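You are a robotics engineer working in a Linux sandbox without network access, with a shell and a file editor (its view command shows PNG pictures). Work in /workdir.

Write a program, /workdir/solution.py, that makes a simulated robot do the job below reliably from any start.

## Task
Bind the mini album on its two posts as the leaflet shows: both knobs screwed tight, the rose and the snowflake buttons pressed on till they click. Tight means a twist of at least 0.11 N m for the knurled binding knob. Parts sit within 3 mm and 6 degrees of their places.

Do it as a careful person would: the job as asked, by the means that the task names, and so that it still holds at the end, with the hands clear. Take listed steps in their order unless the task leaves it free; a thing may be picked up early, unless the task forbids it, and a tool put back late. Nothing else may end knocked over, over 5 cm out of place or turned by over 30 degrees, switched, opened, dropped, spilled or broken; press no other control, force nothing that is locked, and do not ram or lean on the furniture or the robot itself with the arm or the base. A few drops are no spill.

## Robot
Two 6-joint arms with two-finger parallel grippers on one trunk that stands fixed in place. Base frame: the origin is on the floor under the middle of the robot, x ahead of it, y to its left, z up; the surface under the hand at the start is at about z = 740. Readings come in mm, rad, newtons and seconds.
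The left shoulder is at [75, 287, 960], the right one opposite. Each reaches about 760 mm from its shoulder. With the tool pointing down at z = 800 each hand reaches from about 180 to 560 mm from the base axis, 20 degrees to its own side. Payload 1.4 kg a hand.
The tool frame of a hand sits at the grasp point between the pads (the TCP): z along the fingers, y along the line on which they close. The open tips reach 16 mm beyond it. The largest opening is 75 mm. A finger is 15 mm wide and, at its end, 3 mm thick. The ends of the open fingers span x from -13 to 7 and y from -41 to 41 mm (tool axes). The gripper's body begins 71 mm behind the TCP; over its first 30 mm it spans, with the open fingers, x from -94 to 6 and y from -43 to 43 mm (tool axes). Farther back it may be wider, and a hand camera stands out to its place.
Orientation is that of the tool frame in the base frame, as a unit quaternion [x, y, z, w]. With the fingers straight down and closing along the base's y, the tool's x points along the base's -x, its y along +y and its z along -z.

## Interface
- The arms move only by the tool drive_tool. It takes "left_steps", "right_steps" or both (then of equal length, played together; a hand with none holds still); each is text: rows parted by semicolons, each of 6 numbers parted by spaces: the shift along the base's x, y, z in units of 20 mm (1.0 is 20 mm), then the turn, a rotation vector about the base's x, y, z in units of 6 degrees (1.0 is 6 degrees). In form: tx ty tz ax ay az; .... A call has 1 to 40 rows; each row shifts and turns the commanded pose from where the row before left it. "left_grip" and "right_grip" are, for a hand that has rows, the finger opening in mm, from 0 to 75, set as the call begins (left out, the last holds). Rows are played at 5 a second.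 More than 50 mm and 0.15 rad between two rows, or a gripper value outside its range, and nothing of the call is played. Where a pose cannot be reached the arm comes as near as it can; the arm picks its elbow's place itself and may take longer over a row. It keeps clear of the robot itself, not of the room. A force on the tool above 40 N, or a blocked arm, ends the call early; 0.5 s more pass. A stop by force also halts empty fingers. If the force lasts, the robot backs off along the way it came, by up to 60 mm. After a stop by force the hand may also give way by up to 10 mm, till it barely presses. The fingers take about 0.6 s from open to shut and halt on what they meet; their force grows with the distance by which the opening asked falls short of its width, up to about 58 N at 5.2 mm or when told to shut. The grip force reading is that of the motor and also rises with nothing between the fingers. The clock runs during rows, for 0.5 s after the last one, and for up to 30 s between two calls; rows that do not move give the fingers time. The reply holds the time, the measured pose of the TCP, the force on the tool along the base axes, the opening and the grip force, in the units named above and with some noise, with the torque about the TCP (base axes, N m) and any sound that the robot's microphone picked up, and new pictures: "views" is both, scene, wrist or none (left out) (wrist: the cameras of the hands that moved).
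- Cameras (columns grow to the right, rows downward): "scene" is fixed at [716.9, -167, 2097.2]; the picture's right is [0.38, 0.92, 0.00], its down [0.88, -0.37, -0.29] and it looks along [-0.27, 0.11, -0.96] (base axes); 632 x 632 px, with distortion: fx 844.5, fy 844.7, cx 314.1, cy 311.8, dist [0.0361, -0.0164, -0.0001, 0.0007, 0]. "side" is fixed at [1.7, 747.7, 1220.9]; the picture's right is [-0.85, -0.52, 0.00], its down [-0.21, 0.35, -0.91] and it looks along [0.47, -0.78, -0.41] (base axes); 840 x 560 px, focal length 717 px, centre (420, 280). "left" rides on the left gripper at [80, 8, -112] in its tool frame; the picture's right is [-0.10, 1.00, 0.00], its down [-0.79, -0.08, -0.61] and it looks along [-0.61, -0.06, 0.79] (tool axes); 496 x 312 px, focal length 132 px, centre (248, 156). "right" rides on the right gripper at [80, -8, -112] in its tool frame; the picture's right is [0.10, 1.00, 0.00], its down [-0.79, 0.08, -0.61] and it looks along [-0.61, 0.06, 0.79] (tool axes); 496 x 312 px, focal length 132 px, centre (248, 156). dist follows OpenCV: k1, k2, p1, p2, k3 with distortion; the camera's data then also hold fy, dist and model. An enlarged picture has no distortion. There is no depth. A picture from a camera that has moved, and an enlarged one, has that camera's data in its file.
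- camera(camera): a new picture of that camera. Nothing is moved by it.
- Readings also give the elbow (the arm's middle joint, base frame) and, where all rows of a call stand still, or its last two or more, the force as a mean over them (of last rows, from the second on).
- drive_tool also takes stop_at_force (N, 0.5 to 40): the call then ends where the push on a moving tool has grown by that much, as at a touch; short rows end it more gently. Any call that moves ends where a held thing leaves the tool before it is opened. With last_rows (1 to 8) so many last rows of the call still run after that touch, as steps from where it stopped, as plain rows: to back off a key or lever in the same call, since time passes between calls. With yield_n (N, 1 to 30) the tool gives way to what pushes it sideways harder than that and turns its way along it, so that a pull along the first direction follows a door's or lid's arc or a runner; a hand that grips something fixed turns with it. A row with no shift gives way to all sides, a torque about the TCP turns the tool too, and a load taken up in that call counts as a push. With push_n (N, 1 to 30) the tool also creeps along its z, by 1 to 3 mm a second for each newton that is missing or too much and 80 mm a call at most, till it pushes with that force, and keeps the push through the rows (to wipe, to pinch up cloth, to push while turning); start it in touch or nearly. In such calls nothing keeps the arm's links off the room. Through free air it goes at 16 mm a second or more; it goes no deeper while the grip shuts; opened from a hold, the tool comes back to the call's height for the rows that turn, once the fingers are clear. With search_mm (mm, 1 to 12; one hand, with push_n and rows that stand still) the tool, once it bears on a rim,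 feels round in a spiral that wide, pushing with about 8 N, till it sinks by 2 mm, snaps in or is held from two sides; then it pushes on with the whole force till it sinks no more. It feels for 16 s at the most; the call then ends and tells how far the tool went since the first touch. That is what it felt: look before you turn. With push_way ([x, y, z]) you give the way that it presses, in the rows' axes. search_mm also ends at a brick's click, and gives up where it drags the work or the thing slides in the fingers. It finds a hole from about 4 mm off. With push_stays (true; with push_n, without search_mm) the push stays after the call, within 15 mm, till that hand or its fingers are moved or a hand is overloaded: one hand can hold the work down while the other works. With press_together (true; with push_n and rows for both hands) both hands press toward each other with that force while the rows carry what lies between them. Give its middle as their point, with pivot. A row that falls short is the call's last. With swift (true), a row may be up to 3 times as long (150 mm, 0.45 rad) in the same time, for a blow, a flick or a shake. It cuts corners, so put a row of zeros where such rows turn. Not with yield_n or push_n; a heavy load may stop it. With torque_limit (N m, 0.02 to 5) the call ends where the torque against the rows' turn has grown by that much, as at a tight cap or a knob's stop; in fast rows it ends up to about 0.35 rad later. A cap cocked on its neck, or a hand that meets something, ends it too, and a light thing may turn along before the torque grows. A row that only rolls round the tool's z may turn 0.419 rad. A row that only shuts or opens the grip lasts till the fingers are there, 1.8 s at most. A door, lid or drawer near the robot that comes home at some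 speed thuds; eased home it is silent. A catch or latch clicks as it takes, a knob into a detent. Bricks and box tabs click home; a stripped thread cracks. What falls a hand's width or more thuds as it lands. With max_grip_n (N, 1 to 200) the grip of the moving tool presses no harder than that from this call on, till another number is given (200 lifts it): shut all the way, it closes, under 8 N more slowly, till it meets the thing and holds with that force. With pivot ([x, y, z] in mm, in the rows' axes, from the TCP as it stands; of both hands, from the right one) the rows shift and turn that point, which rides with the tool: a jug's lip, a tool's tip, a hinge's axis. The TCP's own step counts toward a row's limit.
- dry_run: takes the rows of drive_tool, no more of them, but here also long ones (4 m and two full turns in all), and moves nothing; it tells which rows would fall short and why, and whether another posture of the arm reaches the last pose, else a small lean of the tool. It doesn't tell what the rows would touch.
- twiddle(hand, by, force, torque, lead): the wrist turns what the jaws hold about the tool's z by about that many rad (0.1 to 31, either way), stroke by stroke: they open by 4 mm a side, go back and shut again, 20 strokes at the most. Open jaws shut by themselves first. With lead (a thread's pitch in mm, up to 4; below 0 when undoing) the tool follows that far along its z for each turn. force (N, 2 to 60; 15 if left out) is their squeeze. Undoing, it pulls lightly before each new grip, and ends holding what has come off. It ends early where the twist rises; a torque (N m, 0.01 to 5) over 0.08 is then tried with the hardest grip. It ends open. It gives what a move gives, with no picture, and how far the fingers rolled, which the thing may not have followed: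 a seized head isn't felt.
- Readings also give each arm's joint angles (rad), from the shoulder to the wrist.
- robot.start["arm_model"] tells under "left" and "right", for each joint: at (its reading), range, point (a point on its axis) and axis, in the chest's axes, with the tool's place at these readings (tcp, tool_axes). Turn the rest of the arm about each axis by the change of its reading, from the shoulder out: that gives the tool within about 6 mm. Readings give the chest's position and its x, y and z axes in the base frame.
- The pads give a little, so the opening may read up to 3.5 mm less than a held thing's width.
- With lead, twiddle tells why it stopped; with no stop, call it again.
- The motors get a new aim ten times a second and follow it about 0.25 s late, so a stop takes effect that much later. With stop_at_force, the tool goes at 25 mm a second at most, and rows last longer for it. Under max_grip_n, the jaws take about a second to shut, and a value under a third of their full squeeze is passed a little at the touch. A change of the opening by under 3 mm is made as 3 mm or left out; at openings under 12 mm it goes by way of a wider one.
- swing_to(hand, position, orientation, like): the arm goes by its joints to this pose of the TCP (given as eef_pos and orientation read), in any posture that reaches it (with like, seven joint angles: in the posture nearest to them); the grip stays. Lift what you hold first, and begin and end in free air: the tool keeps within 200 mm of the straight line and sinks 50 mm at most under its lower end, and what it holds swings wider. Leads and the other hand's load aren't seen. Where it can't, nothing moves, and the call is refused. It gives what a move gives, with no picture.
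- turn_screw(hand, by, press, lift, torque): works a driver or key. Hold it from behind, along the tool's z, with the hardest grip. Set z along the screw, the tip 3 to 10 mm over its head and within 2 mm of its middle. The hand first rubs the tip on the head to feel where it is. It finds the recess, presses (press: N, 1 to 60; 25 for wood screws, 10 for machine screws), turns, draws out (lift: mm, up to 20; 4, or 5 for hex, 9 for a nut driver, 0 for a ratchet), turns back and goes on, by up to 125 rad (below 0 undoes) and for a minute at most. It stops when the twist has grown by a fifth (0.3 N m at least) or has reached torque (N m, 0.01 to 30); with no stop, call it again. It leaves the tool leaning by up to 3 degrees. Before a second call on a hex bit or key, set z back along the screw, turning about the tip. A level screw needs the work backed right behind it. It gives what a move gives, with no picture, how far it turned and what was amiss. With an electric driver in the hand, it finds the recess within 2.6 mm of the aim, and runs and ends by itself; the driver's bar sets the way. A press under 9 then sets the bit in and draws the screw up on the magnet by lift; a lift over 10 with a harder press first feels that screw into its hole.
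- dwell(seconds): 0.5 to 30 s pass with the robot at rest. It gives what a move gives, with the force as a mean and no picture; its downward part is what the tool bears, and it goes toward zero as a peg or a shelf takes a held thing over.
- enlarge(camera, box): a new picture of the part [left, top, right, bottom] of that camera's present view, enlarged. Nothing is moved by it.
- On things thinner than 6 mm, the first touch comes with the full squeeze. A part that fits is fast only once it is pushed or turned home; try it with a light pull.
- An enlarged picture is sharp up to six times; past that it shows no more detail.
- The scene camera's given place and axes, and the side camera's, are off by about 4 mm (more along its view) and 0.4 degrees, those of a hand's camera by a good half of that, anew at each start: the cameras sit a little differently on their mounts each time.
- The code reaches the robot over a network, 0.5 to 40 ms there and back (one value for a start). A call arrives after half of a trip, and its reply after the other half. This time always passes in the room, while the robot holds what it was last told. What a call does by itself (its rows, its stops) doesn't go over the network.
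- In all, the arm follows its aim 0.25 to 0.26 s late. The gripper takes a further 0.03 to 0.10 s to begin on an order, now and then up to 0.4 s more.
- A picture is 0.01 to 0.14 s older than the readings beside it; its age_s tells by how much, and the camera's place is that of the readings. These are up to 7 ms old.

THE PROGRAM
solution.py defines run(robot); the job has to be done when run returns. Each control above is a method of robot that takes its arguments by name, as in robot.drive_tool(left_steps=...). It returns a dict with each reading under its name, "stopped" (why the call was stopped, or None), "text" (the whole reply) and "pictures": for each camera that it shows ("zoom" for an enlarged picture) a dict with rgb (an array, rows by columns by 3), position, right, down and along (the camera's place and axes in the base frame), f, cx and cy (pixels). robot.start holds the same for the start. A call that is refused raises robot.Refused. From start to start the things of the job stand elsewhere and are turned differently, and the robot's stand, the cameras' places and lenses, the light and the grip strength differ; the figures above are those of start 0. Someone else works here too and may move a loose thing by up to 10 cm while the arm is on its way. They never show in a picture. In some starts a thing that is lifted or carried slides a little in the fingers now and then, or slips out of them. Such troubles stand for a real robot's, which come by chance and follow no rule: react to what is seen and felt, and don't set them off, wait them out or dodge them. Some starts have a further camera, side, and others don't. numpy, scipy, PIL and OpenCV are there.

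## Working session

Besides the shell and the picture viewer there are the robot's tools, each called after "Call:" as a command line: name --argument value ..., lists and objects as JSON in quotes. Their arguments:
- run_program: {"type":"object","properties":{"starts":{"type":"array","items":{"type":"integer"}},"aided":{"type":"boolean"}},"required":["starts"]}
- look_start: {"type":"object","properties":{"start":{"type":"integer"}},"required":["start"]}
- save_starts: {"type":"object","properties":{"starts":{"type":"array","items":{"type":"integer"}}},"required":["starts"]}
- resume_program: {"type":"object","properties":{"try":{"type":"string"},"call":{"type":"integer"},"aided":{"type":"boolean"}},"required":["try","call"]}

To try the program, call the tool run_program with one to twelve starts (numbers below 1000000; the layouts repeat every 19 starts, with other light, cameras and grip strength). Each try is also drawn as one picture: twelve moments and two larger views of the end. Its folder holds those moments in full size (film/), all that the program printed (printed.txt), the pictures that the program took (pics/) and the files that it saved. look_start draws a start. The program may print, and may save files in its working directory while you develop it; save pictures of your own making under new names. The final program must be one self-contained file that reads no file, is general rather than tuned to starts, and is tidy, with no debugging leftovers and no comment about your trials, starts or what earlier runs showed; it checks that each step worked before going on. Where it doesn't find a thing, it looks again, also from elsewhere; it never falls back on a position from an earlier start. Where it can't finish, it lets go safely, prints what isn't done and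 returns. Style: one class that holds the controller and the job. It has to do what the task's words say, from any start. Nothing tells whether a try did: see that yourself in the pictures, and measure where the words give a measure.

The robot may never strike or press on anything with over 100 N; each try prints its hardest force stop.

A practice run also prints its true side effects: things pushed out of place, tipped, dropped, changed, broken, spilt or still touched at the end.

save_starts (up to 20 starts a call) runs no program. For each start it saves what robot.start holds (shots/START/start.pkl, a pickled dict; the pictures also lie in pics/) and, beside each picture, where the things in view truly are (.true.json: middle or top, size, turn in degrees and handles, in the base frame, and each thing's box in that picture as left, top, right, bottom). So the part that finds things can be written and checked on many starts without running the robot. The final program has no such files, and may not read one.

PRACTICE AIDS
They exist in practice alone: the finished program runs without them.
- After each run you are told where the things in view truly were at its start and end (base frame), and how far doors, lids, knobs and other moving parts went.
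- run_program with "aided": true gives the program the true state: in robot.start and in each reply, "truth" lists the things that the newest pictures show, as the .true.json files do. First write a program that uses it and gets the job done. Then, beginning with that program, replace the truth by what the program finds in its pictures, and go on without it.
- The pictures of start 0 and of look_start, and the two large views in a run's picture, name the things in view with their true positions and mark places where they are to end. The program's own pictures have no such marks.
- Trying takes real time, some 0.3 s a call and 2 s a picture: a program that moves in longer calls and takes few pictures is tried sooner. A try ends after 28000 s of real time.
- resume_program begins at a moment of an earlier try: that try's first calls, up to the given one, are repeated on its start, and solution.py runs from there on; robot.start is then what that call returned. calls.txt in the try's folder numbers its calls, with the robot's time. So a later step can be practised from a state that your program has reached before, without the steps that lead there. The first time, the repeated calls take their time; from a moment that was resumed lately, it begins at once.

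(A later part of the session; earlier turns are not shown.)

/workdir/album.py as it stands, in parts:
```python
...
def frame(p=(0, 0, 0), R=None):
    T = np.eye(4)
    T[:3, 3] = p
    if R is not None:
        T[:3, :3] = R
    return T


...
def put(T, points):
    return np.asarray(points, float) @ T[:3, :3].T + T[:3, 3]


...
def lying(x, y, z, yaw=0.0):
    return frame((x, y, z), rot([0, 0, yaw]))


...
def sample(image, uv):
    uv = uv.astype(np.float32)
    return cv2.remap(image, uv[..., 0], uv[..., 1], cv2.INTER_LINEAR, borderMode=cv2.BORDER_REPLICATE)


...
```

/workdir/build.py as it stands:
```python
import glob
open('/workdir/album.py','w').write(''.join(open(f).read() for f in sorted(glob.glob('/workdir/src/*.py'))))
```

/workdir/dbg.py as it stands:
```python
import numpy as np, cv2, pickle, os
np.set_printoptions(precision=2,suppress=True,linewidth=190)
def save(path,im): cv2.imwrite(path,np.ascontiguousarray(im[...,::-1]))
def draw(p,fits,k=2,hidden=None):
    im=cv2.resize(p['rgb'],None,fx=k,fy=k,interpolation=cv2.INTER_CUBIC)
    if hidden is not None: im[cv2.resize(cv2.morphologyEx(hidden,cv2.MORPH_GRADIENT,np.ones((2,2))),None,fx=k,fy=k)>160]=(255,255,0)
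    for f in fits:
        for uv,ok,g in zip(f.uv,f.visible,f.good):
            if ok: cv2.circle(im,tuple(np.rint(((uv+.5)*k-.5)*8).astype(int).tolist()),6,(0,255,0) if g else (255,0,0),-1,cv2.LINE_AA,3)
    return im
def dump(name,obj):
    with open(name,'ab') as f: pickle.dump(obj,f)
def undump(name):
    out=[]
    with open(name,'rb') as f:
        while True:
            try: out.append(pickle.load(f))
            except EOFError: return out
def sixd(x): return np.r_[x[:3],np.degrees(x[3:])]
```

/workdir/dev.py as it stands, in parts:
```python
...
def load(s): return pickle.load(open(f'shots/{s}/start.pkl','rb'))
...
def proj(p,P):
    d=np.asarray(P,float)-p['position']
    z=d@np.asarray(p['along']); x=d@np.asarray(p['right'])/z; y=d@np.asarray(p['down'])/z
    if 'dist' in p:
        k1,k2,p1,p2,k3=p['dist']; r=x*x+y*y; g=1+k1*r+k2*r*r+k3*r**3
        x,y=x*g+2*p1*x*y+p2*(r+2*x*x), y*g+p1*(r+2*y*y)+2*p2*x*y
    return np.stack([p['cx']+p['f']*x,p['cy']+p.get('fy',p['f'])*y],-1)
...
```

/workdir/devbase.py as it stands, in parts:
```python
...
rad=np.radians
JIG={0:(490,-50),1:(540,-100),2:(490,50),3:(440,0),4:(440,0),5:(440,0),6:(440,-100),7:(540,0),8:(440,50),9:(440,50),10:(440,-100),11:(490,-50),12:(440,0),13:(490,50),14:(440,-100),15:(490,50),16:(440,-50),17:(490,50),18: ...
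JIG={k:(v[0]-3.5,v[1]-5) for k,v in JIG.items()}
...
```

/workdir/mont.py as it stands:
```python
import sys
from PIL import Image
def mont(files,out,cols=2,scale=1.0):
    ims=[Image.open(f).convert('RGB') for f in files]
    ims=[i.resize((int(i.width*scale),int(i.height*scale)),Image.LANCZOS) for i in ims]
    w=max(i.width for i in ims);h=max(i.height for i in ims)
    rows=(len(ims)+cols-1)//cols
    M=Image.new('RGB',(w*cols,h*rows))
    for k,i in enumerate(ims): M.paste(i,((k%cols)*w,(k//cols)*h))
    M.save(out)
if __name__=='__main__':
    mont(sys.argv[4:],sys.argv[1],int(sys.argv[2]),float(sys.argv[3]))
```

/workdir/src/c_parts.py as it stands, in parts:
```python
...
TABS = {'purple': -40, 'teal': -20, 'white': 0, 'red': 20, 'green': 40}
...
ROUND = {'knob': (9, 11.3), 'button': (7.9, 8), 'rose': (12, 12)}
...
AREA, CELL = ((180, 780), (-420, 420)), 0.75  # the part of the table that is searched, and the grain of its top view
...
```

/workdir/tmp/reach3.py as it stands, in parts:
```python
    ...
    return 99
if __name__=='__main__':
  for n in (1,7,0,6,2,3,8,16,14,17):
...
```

Call:
run_program --starts '[2,8,9,12,20,22,24,26,29,33,35,37]'

```text
start 2: the program ran to its end; ended at 7 s after 9 calls; force stops 0; side effects: none; picture: runs/025_start2/film.png
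truly, at the start (base frame, mm): purple album page middle [491.0, 361.0, 755.0], turned -87.0 degrees; spacer strip middle [375.0, -120.0, 754.0], turned -85.0 degrees; teal album page middle [480.0, 225.0, 755.0], turned -86.0 degrees; spacer strip middle [421.0, -117.0, 754.0], turned -88.0 degrees; white album page middle [310.0, 203.0, 755.0], turned -82.0 degrees; spacer strip middle [467.0, -114.0, 754.0], turned -86.0 degrees; red album page middle [577.0, 363.0, 755.0], turned -90.0 degrees; spacer strip middle [513.0, -111.0, 754.0], turned -84.0 degrees; green album page middle [405.0, 359.0, 755.0], turned -86.0 degrees; spacer strip middle [559.0, -108.0, 754.0], turned -87.0 degrees; album front cover middle [398.0, 214.0, 756.0], turned -85.0 degrees; knurled binding knob middle [337.0, 78.0, 747.0], turned 76.0 degrees; knurled binding knob middle [371.0, -261.0, 747.0], turned 156.0 degrees; paper rose middle [316.0, -210.0, 747.0], turned 98.0 degrees; snowflake button middle [452.0, -245.0, 744.0], turned 10.0 degrees; snowflake button middle [631.0, -195.0, 744.0], turned -98.0 degrees
truly, at the end (base frame, mm): purple album page middle [491.0, 361.0, 755.0], turned -87.0 degrees; spacer strip middle [375.0, -120.0, 754.0], turned -85.0 degrees; teal album page middle [480.0, 225.0, 755.0], turned -86.0 degrees; spacer strip middle [421.0, -117.0, 754.0], turned -88.0 degrees; white album page middle [310.0, 203.0, 755.0], turned -82.0 degrees; spacer strip middle [467.0, -114.0, 754.0], turned -86.0 degrees; red album page middle [577.0, 363.0, 755.0], turned -90.0 degrees; spacer strip middle [513.0, -111.0, 754.0], turned -84.0 degrees; green album page middle [405.0, 359.0, 755.0], turned -86.0 degrees; spacer strip middle [559.0, -108.0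, 754.0], turned -87.0 degrees; album front cover middle [398.0, 214.0, 756.0], turned -85.0 degrees; knurled binding knob middle [337.0, 78.0, 747.0], turned 76.0 degrees; knurled binding knob middle [371.0, -261.0, 747.0], turned 156.0 degrees; paper rose middle [316.0, -210.0, 747.0], turned 98.0 degrees; snowflake button middle [452.0, -245.0, 744.0], turned 10.0 degrees; snowflake button middle [631.0, -195.0, 744.0], turned -98.0 degrees

start 8: the program ran to its end; ended at 8 s after 9 calls; force stops 0; side effects: none; picture: runs/025_start8/film.png
truly, at the start (base frame, mm): purple album page middle [427.0, 346.0, 755.0], turned -91.0 degrees; spacer strip middle [289.0, -100.0, 754.0], turned -95.0 degrees; teal album page middle [483.0, 199.0, 755.0], turned -93.0 degrees; spacer strip middle [335.0, -105.0, 754.0], turned -98.0 degrees; white album page middle [311.0, 200.0, 755.0], turned -89.0 degrees; spacer strip middle [381.0, -110.0, 754.0], turned -96.0 degrees; red album page middle [513.0, 342.0, 755.0], turned -94.0 degrees; spacer strip middle [427.0, -114.0, 754.0], turned -94.0 degrees; green album page middle [341.0, 350.0, 755.0], turned -90.0 degrees; spacer strip middle [472.0, -119.0, 754.0], turned -97.0 degrees; album front cover middle [400.0, 199.0, 756.0], turned -92.0 degrees; knurled binding knob middle [566.0, -229.0, 747.0], turned -152.0 degrees; knurled binding knob middle [674.0, -172.0, 747.0], turned -158.0 degrees; paper rose middle [326.0, 4.0, 747.0], turned -54.0 degrees; snowflake button middle [328.0, -233.0, 744.0], turned -159.0 degrees; snowflake button middle [244.0, -224.0, 744.0], turned 105.0 degrees
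truly, at the end (base frame, mm): purple album page middle [427.0, 346.0, 755.0], turned -91.0 degrees; spacer strip middle [289.0, -100.0, 754.0], turned -95.0 degrees; teal album page middle [483.0, 199.0, 755.0], turned -93.0 degrees; spacer strip middle [335.0, -105.0, 754.0], turned -98.0 degrees; white album page middle [311.0, 200.0, 755.0], turned -89.0 degrees; spacer strip middle [381.0, -110.0, 754.0], turned -96.0 degrees; red album page middle [513.0, 342.0, 755.0], turned -94.0 degrees; spacer strip middle [427.0, -114.0, 754.0], turned -94.0 degrees; green album page middle [341.0, 350.0, 755.0], turned -90.0 degrees; spacer strip middle [472.0, -119.0, 754.0], turned -97.0 degrees; album front cover middle [400.0, 199.0, 756.0], turned -92.0 degrees; knurled binding knob middle [566.0, -229.0, 747.0], turned -152.0 degrees; knurled binding knob middle [674.0, -172.0, 747.0], turned -158.0 degrees; paper rose middle [326.0, 4.0, 747.0], turned -54.0 degrees; snowflake button middle [328.0, -233.0, 744.0], turned -159.0 degrees; snowflake button middle [244.0, -224.0, 744.0], turned 105.0 degrees

start 9: the program ran to its end; ended at 8 s after 9 calls; force stops 0; side effects: none; picture: runs/025_start9/film.png
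truly, at the start (base frame, mm): purple album page middle [392.0, 336.0, 755.0], turned -86.0 degrees; spacer strip middle [354.0, -105.0, 754.0], turned -92.0 degrees; teal album page middle [520.0, 198.0, 755.0], turned -94.0 degrees; spacer strip middle [400.0, -108.0, 754.0], turned -95.0 degrees; white album page middle [348.0, 201.0, 755.0], turned -90.0 degrees; spacer strip middle [446.0, -110.0, 754.0], turned -93.0 degrees; red album page middle [478.0, 339.0, 755.0], turned -89.0 degrees; spacer strip middle [492.0, -113.0, 754.0], turned -91.0 degrees; green album page middle [306.0, 334.0, 755.0], turned -85.0 degrees; spacer strip middle [538.0, -116.0, 754.0], turned -94.0 degrees; album front cover middle [438.0, 200.0, 756.0], turned -93.0 degrees; knurled binding knob middle [257.0, -202.0, 747.0], turned 94.0 degrees; knurled binding knob middle [232.0, -110.0, 747.0], turned -58.0 degrees; paper rose middle [281.0, -28.0, 747.0], turned -133.0 degrees; snowflake button middle [532.0, -232.0, 744.0], turned 169.0 degrees; snowflake button middle [335.0, -236.0, 744.0], turned 60.0 degrees
truly, at the end (base frame, mm): purple album page middle [392.0, 336.0, 755.0], turned -86.0 degrees; spacer strip middle [354.0, -105.0, 754.0], turned -92.0 degrees; teal album page middle [520.0, 198.0, 755.0], turned -94.0 degrees; spacer strip middle [400.0, -108.0, 754.0], turned -95.0 degrees; white album page middle [348.0, 201.0, 755.0], turned -90.0 degrees; spacer strip middle [446.0, -110.0, 754.0], turned -93.0 degrees; red album page middle [478.0, 339.0, 755.0], turned -89.0 degrees; spacer strip middle [492.0, -113.0, 754.0], turned -91.0 degrees; green album page middle [306.0, 334.0, 755.0], turned -85.0 degrees; spacer strip middle [538.0,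 -116.0, 754.0], turned -94.0 degrees; album front cover middle [438.0, 200.0, 756.0], turned -93.0 degrees; knurled binding knob middle [257.0, -202.0, 747.0], turned 94.0 degrees; knurled binding knob middle [232.0, -110.0, 747.0], turned -58.0 degrees; paper rose middle [281.0, -28.0, 747.0], turned -133.0 degrees; snowflake button middle [532.0, -232.0, 744.0], turned 169.0 degrees; snowflake button middle [335.0, -236.0, 744.0], turned 60.0 degrees

start 12: the program ran to its end; ended at 8 s after 9 calls; force stops 0; side effects: none; picture: runs/025_start12/film.png
truly, at the start (base frame, mm): purple album page middle [382.0, 297.0, 755.0], turned -88.0 degrees; spacer strip middle [358.0, -182.0, 754.0], turned -95.0 degrees; teal album page middle [470.0, 167.0, 755.0], turned -87.0 degrees; spacer strip middle [404.0, -186.0, 754.0], turned -98.0 degrees; white album page middle [299.0, 148.0, 755.0], turned -83.0 degrees; spacer strip middle [450.0, -191.0, 754.0], turned -96.0 degrees; red album page middle [468.0, 298.0, 755.0], turned -91.0 degrees; spacer strip middle [495.0, -195.0, 754.0], turned -94.0 degrees; green album page middle [296.0, 297.0, 755.0], turned -87.0 degrees; spacer strip middle [541.0, -200.0, 754.0], turned -97.0 degrees; album front cover middle [388.0, 158.0, 756.0], turned -86.0 degrees; knurled binding knob middle [303.0, -312.0, 747.0], turned 104.0 degrees; knurled binding knob middle [532.0, -309.0, 747.0], turned 146.0 degrees; paper rose middle [260.0, -158.0, 747.0], turned 143.0 degrees; snowflake button middle [232.0, -255.0, 744.0], turned 172.0 degrees; snowflake button middle [370.0, -96.0, 744.0], turned 69.0 degrees
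truly, at the end (base frame, mm): purple album page middle [382.0, 297.0, 755.0], turned -88.0 degrees; spacer strip middle [358.0, -182.0, 754.0], turned -95.0 degrees; teal album page middle [470.0, 167.0, 755.0], turned -87.0 degrees; spacer strip middle [404.0, -186.0, 754.0], turned -98.0 degrees; white album page middle [299.0, 148.0, 755.0], turned -83.0 degrees; spacer strip middle [450.0, -191.0, 754.0], turned -96.0 degrees; red album page middle [468.0, 298.0, 755.0], turned -91.0 degrees; spacer strip middle [495.0, -195.0, 754.0], turned -94.0 degrees; green album page middle [296.0, 297.0, 755.0], turned -87.0 degrees; spacer strip middle [541.0, -200.0, 754.0], turned -97.0 degrees; album front cover middle [388.0, 158.0, 756.0], turned -86.0 degrees; knurled binding knob middle [303.0, -312.0, 747.0], turned 104.0 degrees; knurled binding knob middle [532.0, -309.0, 747.0], turned 146.0 degrees; paper rose middle [260.0, -158.0, 747.0], turned 143.0 degrees; snowflake button middle [232.0, -255.0, 744.0], turned 172.0 degrees; snowflake button middle [370.0, -96.0, 744.0], turned 69.0 degrees

start 20: the program ran to its end; ended at 7 s after 9 calls; force stops 0; side effects: none; picture: runs/025_start20/film.png
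truly, at the start (base frame, mm): purple album page middle [504.0, 192.0, 755.0], turned -94.0 degrees; spacer strip middle [465.0, -275.0, 754.0], turned -89.0 degrees; teal album page middle [619.0, 47.0, 755.0], turned -93.0 degrees; spacer strip middle [511.0, -275.0, 754.0], turned -92.0 degrees; white album page middle [447.0, 47.0, 755.0], turned -89.0 degrees; spacer strip middle [557.0, -275.0, 754.0], turned -90.0 degrees; red album page middle [590.0, 183.0, 755.0], turned -97.0 degrees; spacer strip middle [603.0, -275.0, 754.0], turned -88.0 degrees; green album page middle [419.0, 201.0, 755.0], turned -93.0 degrees; spacer strip middle [649.0, -275.0, 754.0], turned -91.0 degrees; album front cover middle [536.0, 47.0, 756.0], turned -92.0 degrees; knurled binding knob middle [645.0, -123.0, 747.0], turned 35.0 degrees; knurled binding knob middle [374.0, -291.0, 747.0], turned -24.0 degrees; paper rose middle [354.0, 64.0, 747.0], turned 139.0 degrees; snowflake button middle [455.0, -363.0, 744.0], turned 87.0 degrees; snowflake button middle [417.0, -240.0, 744.0], turned -58.0 degrees
truly, at the end (base frame, mm): purple album page middle [504.0, 192.0, 755.0], turned -94.0 degrees; spacer strip middle [465.0, -275.0, 754.0], turned -89.0 degrees; teal album page middle [619.0, 47.0, 755.0], turned -93.0 degrees; spacer strip middle [511.0, -275.0, 754.0], turned -92.0 degrees; white album page middle [447.0, 47.0, 755.0], turned -89.0 degrees; spacer strip middle [557.0, -275.0, 754.0], turned -90.0 degrees; red album page middle [590.0, 183.0, 755.0], turned -97.0 degrees; spacer strip middle [603.0, -275.0, 754.0], turned -88.0 degrees; green album page middle [419.0, 201.0, 755.0], turned -93.0 degrees; spacer strip middle [649.0, -275.0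, 754.0], turned -91.0 degrees; album front cover middle [536.0, 47.0, 756.0], turned -92.0 degrees; knurled binding knob middle [645.0, -123.0, 747.0], turned 35.0 degrees; knurled binding knob middle [374.0, -291.0, 747.0], turned -24.0 degrees; paper rose middle [354.0, 64.0, 747.0], turned 139.0 degrees; snowflake button middle [455.0, -363.0, 744.0], turned 87.0 degrees; snowflake button middle [417.0, -240.0, 744.0], turned -58.0 degrees

start 22: the program ran to its end; ended at 8 s after 9 calls; force stops 0; side effects: none; picture: runs/025_start22/film.png
truly, at the start (base frame, mm): purple album page middle [402.0, 284.0, 755.0], turned -85.0 degrees; spacer strip middle [309.0, -213.0, 754.0], turned -79.0 degrees; teal album page middle [505.0, 152.0, 755.0], turned -93.0 degrees; spacer strip middle [354.0, -204.0, 754.0], turned -82.0 degrees; white album page middle [333.0, 150.0, 755.0], turned -89.0 degrees; spacer strip middle [400.0, -196.0, 754.0], turned -80.0 degrees; red album page middle [488.0, 288.0, 755.0], turned -88.0 degrees; spacer strip middle [445.0, -188.0, 754.0], turned -78.0 degrees; green album page middle [316.0, 280.0, 755.0], turned -84.0 degrees; spacer strip middle [490.0, -179.0, 754.0], turned -81.0 degrees; album front cover middle [422.0, 151.0, 756.0], turned -92.0 degrees; knurled binding knob middle [549.0, -297.0, 747.0], turned 147.0 degrees; knurled binding knob middle [263.0, -90.0, 747.0], turned 63.0 degrees; paper rose middle [317.0, 59.0, 747.0], turned 142.0 degrees; snowflake button middle [550.0, -91.0, 744.0], turned -45.0 degrees; snowflake button middle [310.0, -81.0, 744.0], turned 43.0 degrees
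truly, at the end (base frame, mm): purple album page middle [402.0, 284.0, 755.0], turned -85.0 degrees; spacer strip middle [309.0, -213.0, 754.0], turned -79.0 degrees; teal album page middle [505.0, 152.0, 755.0], turned -93.0 degrees; spacer strip middle [354.0, -204.0, 754.0], turned -82.0 degrees; white album page middle [333.0, 150.0, 755.0], turned -89.0 degrees; spacer strip middle [400.0, -196.0, 754.0], turned -80.0 degrees; red album page middle [488.0, 288.0, 755.0], turned -88.0 degrees; spacer strip middle [445.0, -188.0, 754.0], turned -78.0 degrees; green album page middle [316.0, 280.0, 755.0], turned -84.0 degrees; spacer strip middle [490.0, -179.0, 754.0], turned -81.0 degrees; album front cover middle [422.0, 151.0, 756.0], turned -92.0 degrees; knurled binding knob middle [549.0, -297.0, 747.0], turned 147.0 degrees; knurled binding knob middle [263.0, -90.0, 747.0], turned 63.0 degrees; paper rose middle [317.0, 59.0, 747.0], turned 142.0 degrees; snowflake button middle [550.0, -91.0, 744.0], turned -45.0 degrees; snowflake button middle [310.0, -81.0, 744.0], turned 43.0 degrees

start 24: the program ran to its end; ended at 7 s after 9 calls; force stops 0; side effects: none; picture: runs/025_start24/film.png
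truly, at the start (base frame, mm): purple album page middle [421.0, 304.0, 755.0], turned -93.0 degrees; spacer strip middle [386.0, -193.0, 754.0], turned -101.0 degrees; teal album page middle [522.0, 152.0, 755.0], turned -95.0 degrees; spacer strip middle [431.0, -202.0, 754.0], turned -104.0 degrees; white album page middle [350.0, 158.0, 755.0], turned -91.0 degrees; spacer strip middle [476.0, -212.0, 754.0], turned -102.0 degrees; red album page middle [507.0, 297.0, 755.0], turned -96.0 degrees; spacer strip middle [521.0, -222.0, 754.0], turned -100.0 degrees; green album page middle [336.0, 312.0, 755.0], turned -92.0 degrees; spacer strip middle [566.0, -232.0, 754.0], turned -103.0 degrees; album front cover middle [439.0, 155.0, 756.0], turned -94.0 degrees; knurled binding knob middle [549.0, 60.0, 747.0], turned -22.0 degrees; knurled binding knob middle [490.0, -112.0, 747.0], turned -59.0 degrees; paper rose middle [256.0, 21.0, 747.0], turned 32.0 degrees; snowflake button middle [574.0, -93.0, 744.0], turned -79.0 degrees; snowflake button middle [299.0, -113.0, 744.0], turned -14.0 degrees
truly, at the end (base frame, mm): purple album page middle [421.0, 304.0, 755.0], turned -93.0 degrees; spacer strip middle [386.0, -193.0, 754.0], turned -101.0 degrees; teal album page middle [522.0, 152.0, 755.0], turned -95.0 degrees; spacer strip middle [431.0, -202.0, 754.0], turned -104.0 degrees; white album page middle [350.0, 158.0, 755.0], turned -91.0 degrees; spacer strip middle [476.0, -212.0, 754.0], turned -102.0 degrees; red album page middle [507.0, 297.0, 755.0], turned -96.0 degrees; spacer strip middle [521.0, -222.0, 754.0], turned -100.0 degrees; green album page middle [336.0, 312.0, 755.0], turned -92.0 degrees; spacer strip middle [566.0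, -232.0, 754.0], turned -103.0 degrees; album front cover middle [439.0, 155.0, 756.0], turned -94.0 degrees; knurled binding knob middle [549.0, 60.0, 747.0], turned -22.0 degrees; knurled binding knob middle [490.0, -112.0, 747.0], turned -59.0 degrees; paper rose middle [256.0, 21.0, 747.0], turned 32.0 degrees; snowflake button middle [574.0, -93.0, 744.0], turned -79.0 degrees; snowflake button middle [299.0, -113.0, 744.0], turned -14.0 degrees

start 26: the program ran to its end; ended at 8 s after 9 calls; force stops 0; side effects: none; picture: runs/025_start26/film.png
truly, at the start (base frame, mm): purple album page middle [515.0, 284.0, 755.0], turned -90.0 degrees; spacer strip middle [468.0, -201.0, 754.0], turned -84.0 degrees; teal album page middle [621.0, 144.0, 755.0], turned -97.0 degrees; spacer strip middle [514.0, -196.0, 754.0], turned -87.0 degrees; white album page middle [450.0, 156.0, 755.0], turned -93.0 degrees; spacer strip middle [559.0, -192.0, 754.0], turned -85.0 degrees; red album page middle [601.0, 281.0, 755.0], turned -93.0 degrees; spacer strip middle [605.0, -188.0, 754.0], turned -83.0 degrees; green album page middle [429.0, 288.0, 755.0], turned -89.0 degrees; spacer strip middle [651.0, -183.0, 754.0], turned -86.0 degrees; album front cover middle [539.0, 150.0, 756.0], turned -96.0 degrees; knurled binding knob middle [458.0, -75.0, 747.0], turned -177.0 degrees; knurled binding knob middle [342.0, -112.0, 747.0], turned -44.0 degrees; paper rose middle [348.0, 13.0, 747.0], turned -111.0 degrees; snowflake button middle [400.0, 50.0, 744.0], turned 124.0 degrees; snowflake button middle [394.0, -240.0, 744.0], turned 173.0 degrees
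truly, at the end (base frame, mm): purple album page middle [515.0, 284.0, 755.0], turned -90.0 degrees; spacer strip middle [468.0, -201.0, 754.0], turned -84.0 degrees; teal album page middle [621.0, 144.0, 755.0], turned -97.0 degrees; spacer strip middle [514.0, -196.0, 754.0], turned -87.0 degrees; white album page middle [450.0, 156.0, 755.0], turned -93.0 degrees; spacer strip middle [559.0, -192.0, 754.0], turned -85.0 degrees; red album page middle [601.0, 281.0, 755.0], turned -93.0 degrees; spacer strip middle [605.0, -188.0, 754.0], turned -83.0 degrees; green album page middle [429.0, 288.0, 755.0], turned -89.0 degrees; spacer strip middle [651.0, -183.0, 754.0], turned -86.0 degrees; album front cover middle [539.0, 150.0, 756.0], turned -96.0 degrees; knurled binding knob middle [458.0, -75.0, 747.0], turned -177.0 degrees; knurled binding knob middle [342.0, -112.0, 747.0], turned -44.0 degrees; paper rose middle [348.0, 13.0, 747.0], turned -111.0 degrees; snowflake button middle [400.0, 50.0, 744.0], turned 124.0 degrees; snowflake button middle [394.0, -240.0, 744.0], turned 173.0 degrees

start 29: the program ran to its end; ended at 8 s after 9 calls; force stops 0; side effects: none; picture: runs/025_start29/film.png
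truly, at the start (base frame, mm): purple album page middle [500.0, 212.0, 755.0], turned -95.0 degrees; spacer strip middle [293.0, -296.0, 754.0], turned -81.0 degrees; teal album page middle [516.0, 48.0, 755.0], turned -93.0 degrees; spacer strip middle [339.0, -290.0, 754.0], turned -84.0 degrees; white album page middle [344.0, 46.0, 755.0], turned -89.0 degrees; spacer strip middle [385.0, -283.0, 754.0], turned -82.0 degrees; red album page middle [585.0, 201.0, 755.0], turned -98.0 degrees; spacer strip middle [430.0, -277.0, 754.0], turned -80.0 degrees; green album page middle [415.0, 223.0, 755.0], turned -94.0 degrees; spacer strip middle [476.0, -270.0, 754.0], turned -83.0 degrees; album front cover middle [434.0, 47.0, 756.0], turned -92.0 degrees; knurled binding knob middle [401.0, -413.0, 747.0], turned -155.0 degrees; knurled binding knob middle [554.0, -295.0, 747.0], turned 103.0 degrees; paper rose middle [274.0, -86.0, 747.0], turned -66.0 degrees; snowflake button middle [536.0, -237.0, 744.0], turned -83.0 degrees; snowflake button middle [331.0, -117.0, 744.0], turned -87.0 degrees
truly, at the end (base frame, mm): purple album page middle [500.0, 212.0, 755.0], turned -95.0 degrees; spacer strip middle [293.0, -296.0, 754.0], turned -81.0 degrees; teal album page middle [516.0, 48.0, 755.0], turned -93.0 degrees; spacer strip middle [339.0, -290.0, 754.0], turned -84.0 degrees; white album page middle [344.0, 46.0, 755.0], turned -89.0 degrees; spacer strip middle [385.0, -283.0, 754.0], turned -82.0 degrees; red album page middle [585.0, 201.0, 755.0], turned -98.0 degrees; spacer strip middle [430.0, -277.0, 754.0], turned -80.0 degrees; green album page middle [415.0, 223.0, 755.0], turned -94.0 degrees; spacer strip middle [476.0, -270.0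, 754.0], turned -83.0 degrees; album front cover middle [434.0, 47.0, 756.0], turned -92.0 degrees; knurled binding knob middle [401.0, -413.0, 747.0], turned -155.0 degrees; knurled binding knob middle [554.0, -295.0, 747.0], turned 103.0 degrees; paper rose middle [274.0, -86.0, 747.0], turned -66.0 degrees; snowflake button middle [536.0, -237.0, 744.0], turned -83.0 degrees; snowflake button middle [331.0, -117.0, 744.0], turned -87.0 degrees

start 33: the program ran to its end; ended at 8 s after 9 calls; force stops 0; side effects: none; picture: runs/025_start33/film.png
truly, at the start (base frame, mm): purple album page middle [561.0, 190.0, 755.0], turned -83.0 degrees; spacer strip middle [365.0, -275.0, 754.0], turned -89.0 degrees; teal album page middle [519.0, 47.0, 755.0], turned -93.0 degrees; spacer strip middle [411.0, -275.0, 754.0], turned -92.0 degrees; white album page middle [347.0, 47.0, 755.0], turned -89.0 degrees; spacer strip middle [457.0, -275.0, 754.0], turned -90.0 degrees; red album page middle [646.0, 198.0, 755.0], turned -86.0 degrees; spacer strip middle [503.0, -275.0, 754.0], turned -88.0 degrees; green album page middle [475.0, 182.0, 755.0], turned -82.0 degrees; spacer strip middle [549.0, -275.0, 754.0], turned -91.0 degrees; album front cover middle [436.0, 47.0, 756.0], turned -92.0 degrees; knurled binding knob middle [563.0, -137.0, 747.0], turned -156.0 degrees; knurled binding knob middle [516.0, -157.0, 747.0], turned 22.0 degrees; paper rose middle [329.0, -390.0, 747.0], turned 115.0 degrees; snowflake button middle [539.0, -369.0, 744.0], turned 114.0 degrees; snowflake button middle [336.0, -192.0, 744.0], turned 76.0 degrees
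truly, at the end (base frame, mm): purple album page middle [561.0, 190.0, 755.0], turned -83.0 degrees; spacer strip middle [365.0, -275.0, 754.0], turned -89.0 degrees; teal album page middle [519.0, 47.0, 755.0], turned -93.0 degrees; spacer strip middle [411.0, -275.0, 754.0], turned -92.0 degrees; white album page middle [347.0, 47.0, 755.0], turned -89.0 degrees; spacer strip middle [457.0, -275.0, 754.0], turned -90.0 degrees; red album page middle [646.0, 198.0, 755.0], turned -86.0 degrees; spacer strip middle [503.0, -275.0, 754.0], turned -88.0 degrees; green album page middle [475.0, 182.0, 755.0], turned -82.0 degrees; spacer strip middle [549.0, -275.0, 754.0], turned -91.0 degrees; album front cover middle [436.0, 47.0, 756.0], turned -92.0 degrees; knurled binding knob middle [563.0, -137.0, 747.0], turned -156.0 degrees; knurled binding knob middle [516.0, -157.0, 747.0], turned 22.0 degrees; paper rose middle [329.0, -390.0, 747.0], turned 115.0 degrees; snowflake button middle [539.0, -369.0, 744.0], turned 114.0 degrees; snowflake button middle [336.0, -192.0, 744.0], turned 76.0 degrees

start 35: the program ran to its end; ended at 8 s after 9 calls; force stops 0; side effects: none; picture: runs/025_start35/film.png
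truly, at the start (base frame, mm): purple album page middle [415.0, 241.0, 755.0], turned -84.0 degrees; spacer strip middle [339.0, -232.0, 754.0], turned -86.0 degrees; teal album page middle [511.0, 109.0, 755.0], turned -91.0 degrees; spacer strip middle [385.0, -229.0, 754.0], turned -89.0 degrees; white album page middle [339.0, 103.0, 755.0], turned -87.0 degrees; spacer strip middle [431.0, -227.0, 754.0], turned -87.0 degrees; red album page middle [501.0, 248.0, 755.0], turned -87.0 degrees; spacer strip middle [477.0, -224.0, 754.0], turned -85.0 degrees; green album page middle [329.0, 234.0, 755.0], turned -83.0 degrees; spacer strip middle [523.0, -222.0, 754.0], turned -88.0 degrees; album front cover middle [429.0, 106.0, 756.0], turned -90.0 degrees; knurled binding knob middle [293.0, -80.0, 747.0], turned -100.0 degrees; knurled binding knob middle [543.0, -75.0, 747.0], turned 45.0 degrees; paper rose middle [301.0, -17.0, 747.0], turned 25.0 degrees; snowflake button middle [500.0, -328.0, 744.0], turned -104.0 degrees; snowflake button middle [280.0, -216.0, 744.0], turned -42.0 degrees
truly, at the end (base frame, mm): purple album page middle [415.0, 241.0, 755.0], turned -84.0 degrees; spacer strip middle [339.0, -232.0, 754.0], turned -86.0 degrees; teal album page middle [511.0, 109.0, 755.0], turned -91.0 degrees; spacer strip middle [385.0, -229.0, 754.0], turned -89.0 degrees; white album page middle [339.0, 103.0, 755.0], turned -87.0 degrees; spacer strip middle [431.0, -227.0, 754.0], turned -87.0 degrees; red album page middle [501.0, 248.0, 755.0], turned -87.0 degrees; spacer strip middle [477.0, -224.0, 754.0], turned -85.0 degrees; green album page middle [329.0, 234.0, 755.0], turned -83.0 degrees; spacer strip middle [523.0, -222.0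, 754.0], turned -88.0 degrees; album front cover middle [429.0, 106.0, 756.0], turned -90.0 degrees; knurled binding knob middle [293.0, -80.0, 747.0], turned -100.0 degrees; knurled binding knob middle [543.0, -75.0, 747.0], turned 45.0 degrees; paper rose middle [301.0, -17.0, 747.0], turned 25.0 degrees; snowflake button middle [500.0, -328.0, 744.0], turned -104.0 degrees; snowflake button middle [280.0, -216.0, 744.0], turned -42.0 degrees

start 37: the program ran to its end; ended at 8 s after 9 calls; force stops 0; side effects: none; picture: runs/025_start37/film.png
truly, at the start (base frame, mm): purple album page middle [370.0, 316.0, 755.0], turned -87.0 degrees; spacer strip middle [371.0, -172.0, 754.0], turned -82.0 degrees; teal album page middle [491.0, 162.0, 755.0], turned -85.0 degrees; spacer strip middle [416.0, -166.0, 754.0], turned -85.0 degrees; white album page middle [320.0, 137.0, 755.0], turned -81.0 degrees; spacer strip middle [462.0, -161.0, 754.0], turned -83.0 degrees; red album page middle [456.0, 318.0, 755.0], turned -90.0 degrees; spacer strip middle [508.0, -155.0, 754.0], turned -81.0 degrees; green album page middle [284.0, 315.0, 755.0], turned -86.0 degrees; spacer strip middle [553.0, -150.0, 754.0], turned -84.0 degrees; album front cover middle [409.0, 150.0, 756.0], turned -84.0 degrees; knurled binding knob middle [671.0, -237.0, 747.0], turned -50.0 degrees; knurled binding knob middle [486.0, -254.0, 747.0], turned 49.0 degrees; paper rose middle [395.0, -294.0, 747.0], turned -42.0 degrees; snowflake button middle [522.0, 5.0, 744.0], turned 81.0 degrees; snowflake button middle [263.0, -86.0, 744.0], turned -56.0 degrees
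truly, at the end (base frame, mm): purple album page middle [370.0, 316.0, 755.0], turned -87.0 degrees; spacer strip middle [371.0, -172.0, 754.0], turned -82.0 degrees; teal album page middle [491.0, 162.0, 755.0], turned -85.0 degrees; spacer strip middle [416.0, -166.0, 754.0], turned -85.0 degrees; white album page middle [320.0, 137.0, 755.0], turned -81.0 degrees; spacer strip middle [462.0, -161.0, 754.0], turned -83.0 degrees; red album page middle [456.0, 318.0, 755.0], turned -90.0 degrees; spacer strip middle [508.0, -155.0, 754.0], turned -81.0 degrees; green album page middle [284.0, 315.0, 755.0], turned -86.0 degrees; spacer strip middle [553.0, -150.0, 754.0], turned -84.0 degrees; album front cover middle [409.0, 150.0, 756.0], turned -84.0 degrees; knurled binding knob middle [671.0, -237.0, 747.0], turned -50.0 degrees; knurled binding knob middle [486.0, -254.0, 747.0], turned 49.0 degrees; paper rose middle [395.0, -294.0, 747.0], turned -42.0 degrees; snowflake button middle [522.0, 5.0, 744.0], turned 81.0 degrees; snowflake button middle [263.0, -86.0, 744.0], turned -56.0 degrees
```

```bash
cd /workdir && cat runs/025_start2/log.txt && python mont.py tmp/m.jpg 3 0.55 runs/025_start{2,8,9,12,20,22,24,26,29,33,35,37}/top.png
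```

```text
aside t=3.4 err  F [ 0.1 -2.2 -2.2] w 75.1 0.0 
aside t=6.2 err  F [ 1.5 -0.5  0.7] w 75.1 0.1 
```

View /workdir/tmp/m.jpg

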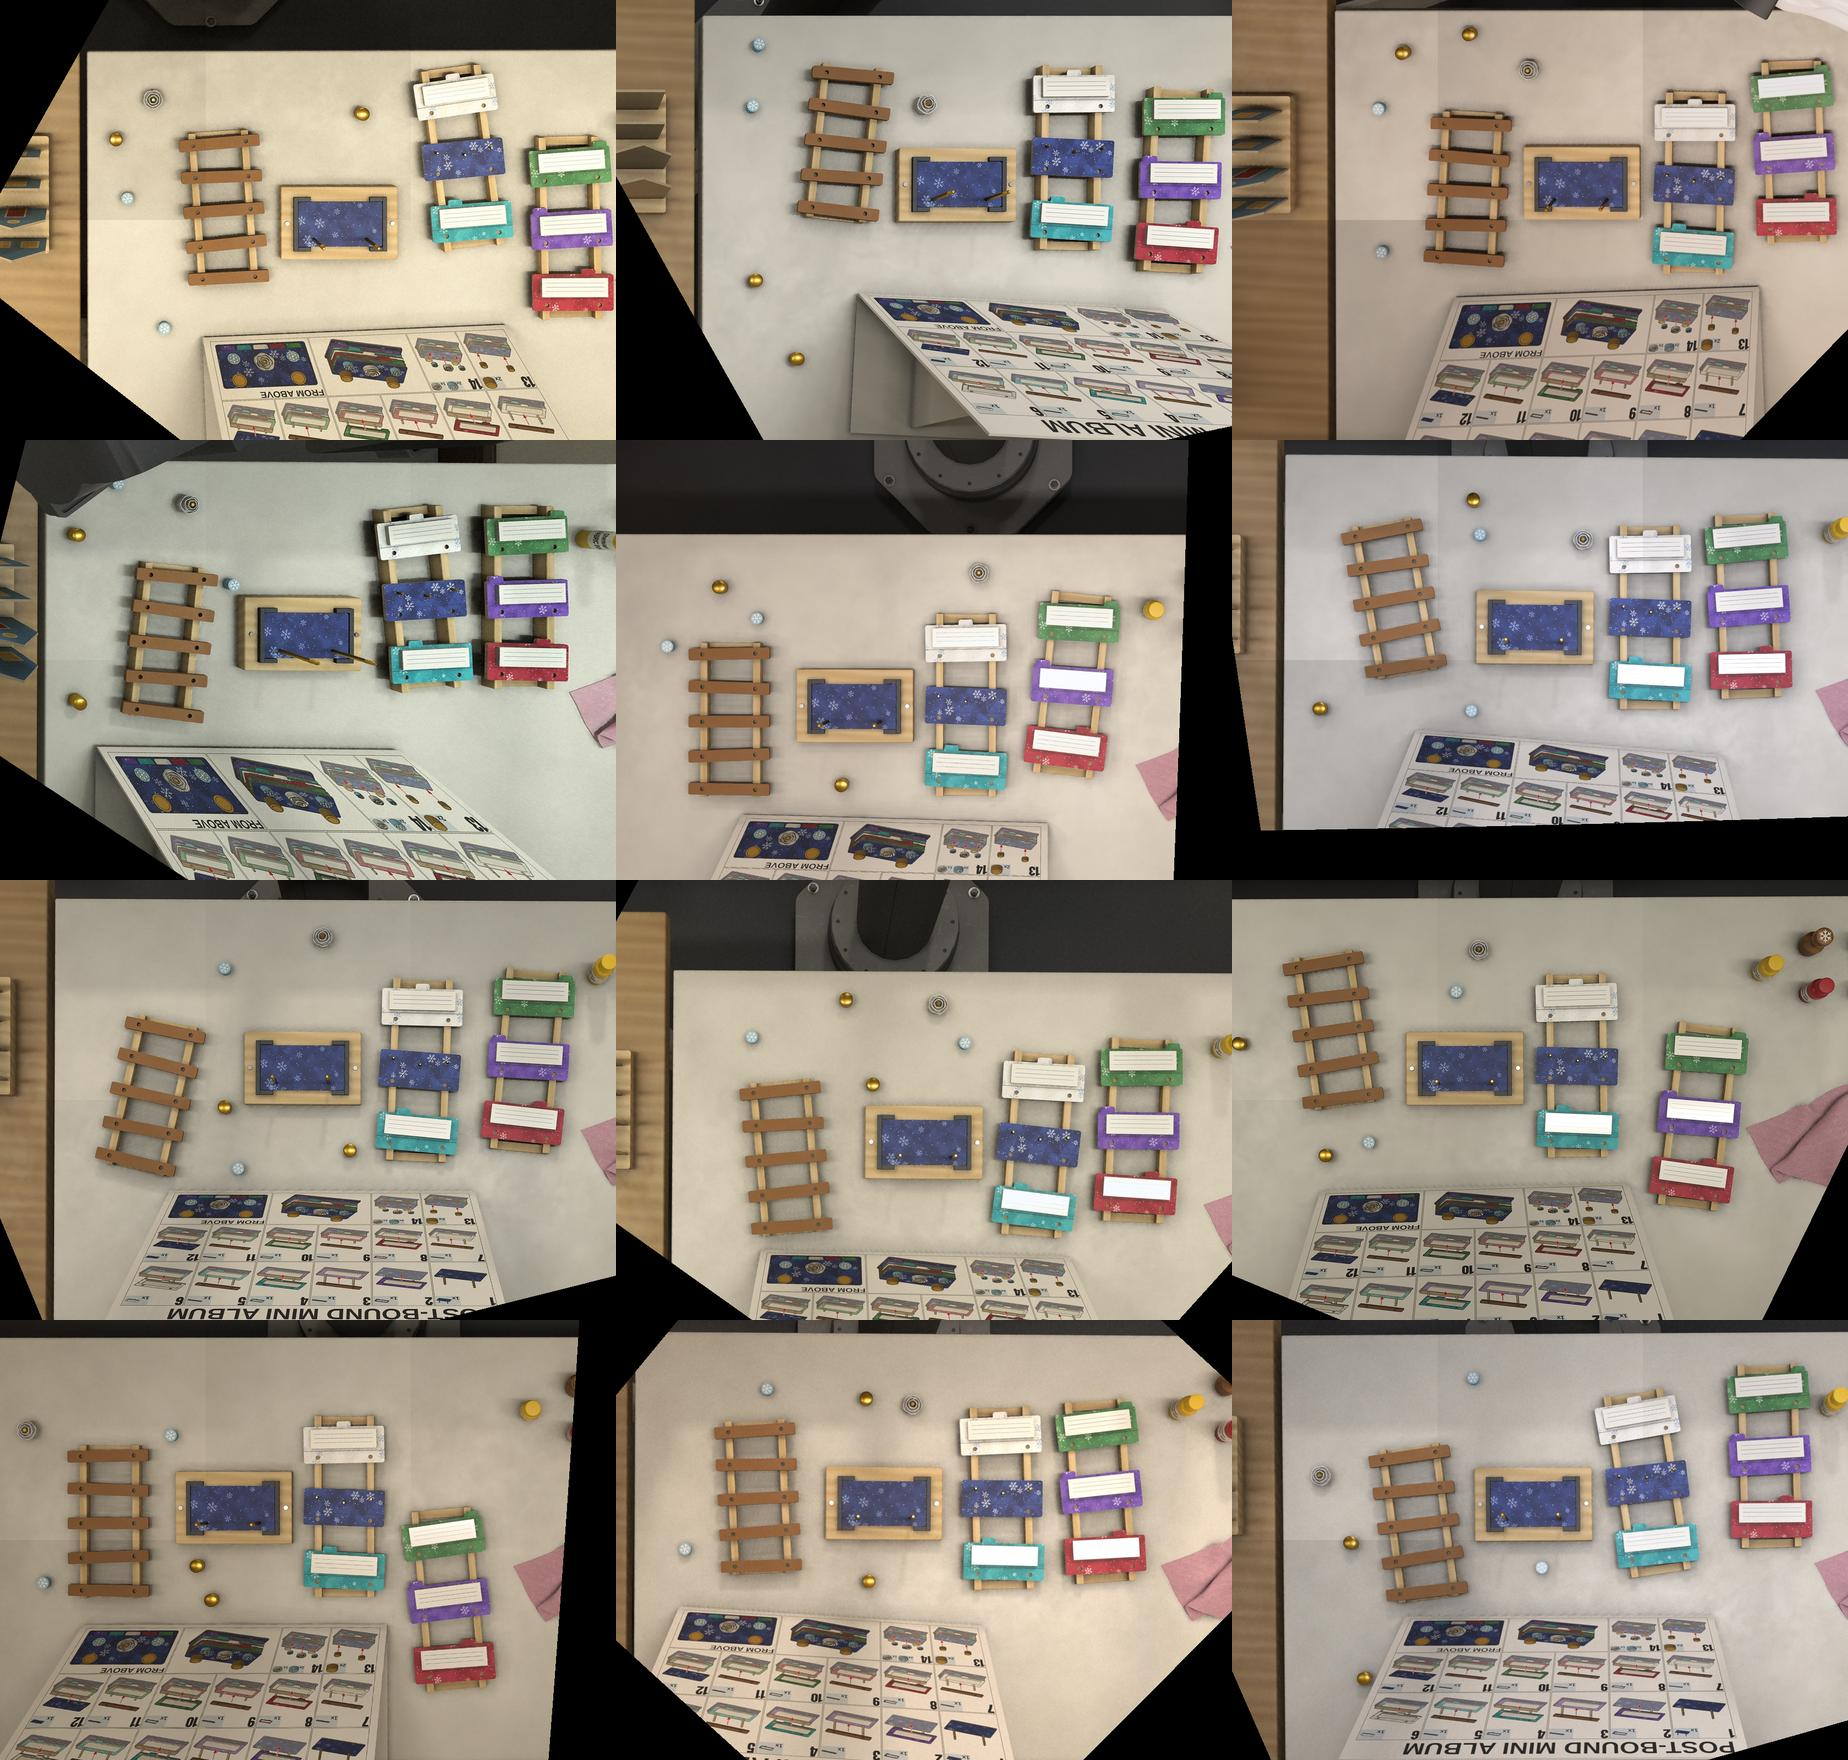

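```bash
cd /workdir && cat > tmp/sv0.py <<'E'
import sys; sys.path.insert(0,'/workdir')
from devbase import *
import dev
STARTS=[2,8,9,12,20,22,24,26,29,33,35,37]
def top(s):
    im=cv2.imread(f'runs/025_start{s}/top.png')[...,::-1].astype(np.float32)
    x,y=np.meshgrid(*[np.arange(*e,CELL) for e in AREA],indexing='ij')
    return cv2.remap(im,((y+420)/.75).astype(np.float32),((x-180)/.75).astype(np.float32),cv2.INTER_LINEAR), pickle.load(open(f'runs/025_start{s}/cam.pkl','rb'))
def truth(s):
    out=[]
    for t in dev.truth(s%19):
        n=t['name']
        k=[k for k in ['purple','teal','white','red','green','front cover','spacer','knob','rose','button'] if k in n and ('page' in n or k not in TABS)]
        if not k: continue
        k=k[0].replace('front ','')
        T=lying(*t['centre'][:2],752,rad(t['yaw']+90))@frame((3.5 if 'page' in n else 0,0,0)) if k not in ROUND else frame((*t['centre'][:2],740))
        out.append((k,T))
    return out
if __name__=='__main__':
    res={}
    for s in STARTS:
        v,cam=top(s); eye=np.array(cam['position'])
        tab=np.median(v[100:400,200:760].reshape(-1,3),0)
        L=np.log((cv2.GaussianBlur(v,(0,0),1)+12)/(tab+12))
        def at(P):
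            P=eye+(P-eye)*((752-eye[2])/(P[:,2]-eye[2]))[:,None]
            return sample(L,np.c_[P[:,1]-AREA[1][0],P[:,0]-AREA[0][0]][None]/CELL)[0]
        for k,T in truth(s):
            P={'spacer':[(0,y,4) for y in range(-25,25,3)],'knob':[(x,y,10) for x in(-4,0,4) for y in(-4,0,4)],'button':[(x,y,7) for x in(-3,0,3) for y in(-3,0,3)],'rose':[(x,y,12) for x in(-4,0,4) for y in(-4,0,4)]}.get(k,[(15,y,2.5) for y in range(-25,25,3)])
            c=np.median(at(put(T,P)),0); res.setdefault(k,[]).append([c[0]-c[1],c[2]-c[1],c[1]])
        J=lying(*JIG[s%19],752); c=np.median(at(put(J,[(-43,y,0) for y in range(-60,60,5)])),0); res.setdefault('wood',[]).append([c[0]-c[1],c[2]-c[1],c[1]])
        print(s,tab)
    for k,r in res.items():
        r=np.array(r); print(k,len(r),np.median(r,0),np.percentile(r,10,0),np.percentile(r,90,0))
E
sed -i 's/^AREA, CELL = .*/AREA, CELL = ((170, 790), (-480, 480)), 1.0  # the part of the table that is searched, and the grain of its top view/' src/c_parts.py; python build.py; python tmp/sv0.py
```

```text
2 [218.34 202.66 173.37]
8 [190.   181.55 168.81]
9 [184.69 165.43 149.  ]
12 [172.   172.31 158.  ]
20 [195.77 180.66 165.66]
22 [181.34 175.2  172.34]
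24 [170.66 163.   147.84]
26 [190.31 178.47 157.31]
29 [169.   160.11 144.45]
33 [170.66 156.46 137.  ]
35 [190.03 172.03 150.34]
37 [179.34 170.99 162.71]
purple 12 [ 0.21  0.63 -0.6 ] [ 0.16  0.51 -0.63] [ 0.24  0.66 -0.49]
spacer 60 [ 0.27 -0.3  -0.56] [ 0.2  -0.32 -0.62] [ 0.28 -0.21 -0.48]
teal 12 [-0.69  0.09 -0.08] [-0.75  0.08 -0.13] [-0.64  0.1   0.02]
white 12 [-0.03  0.03  0.24] [-0.05  0.02  0.2 ] [-0.02  0.04  0.29]
red 12 [ 0.72  0.16 -0.78] [ 0.64  0.12 -0.9 ] [ 0.84  0.18 -0.7 ]
green 12 [-0.41 -0.28 -0.29] [-0.43 -0.31 -0.31] [-0.33 -0.24 -0.17]
cover 12 [-0.12  0.43 -0.65] [-0.14  0.42 -0.74] [-0.1  0.5 -0.6]
knob 24 [ 0.16 -0.57 -0.33] [-0.01 -0.87 -0.56] [ 0.22 -0.04 -0.08]
rose 12 [-0.01  0.01 -0.32] [-0.02 -0.05 -0.47] [ 0.01  0.03 -0.12]
button 24 [-0.11  0.08  0.02] [-0.15  0.01 -0.2 ] [-0.02  0.11  0.12]
wood 12 [ 0.1  -0.22 -0.05] [ 0.1  -0.24 -0.18] [ 0.11 -0.21 -0.01]
```

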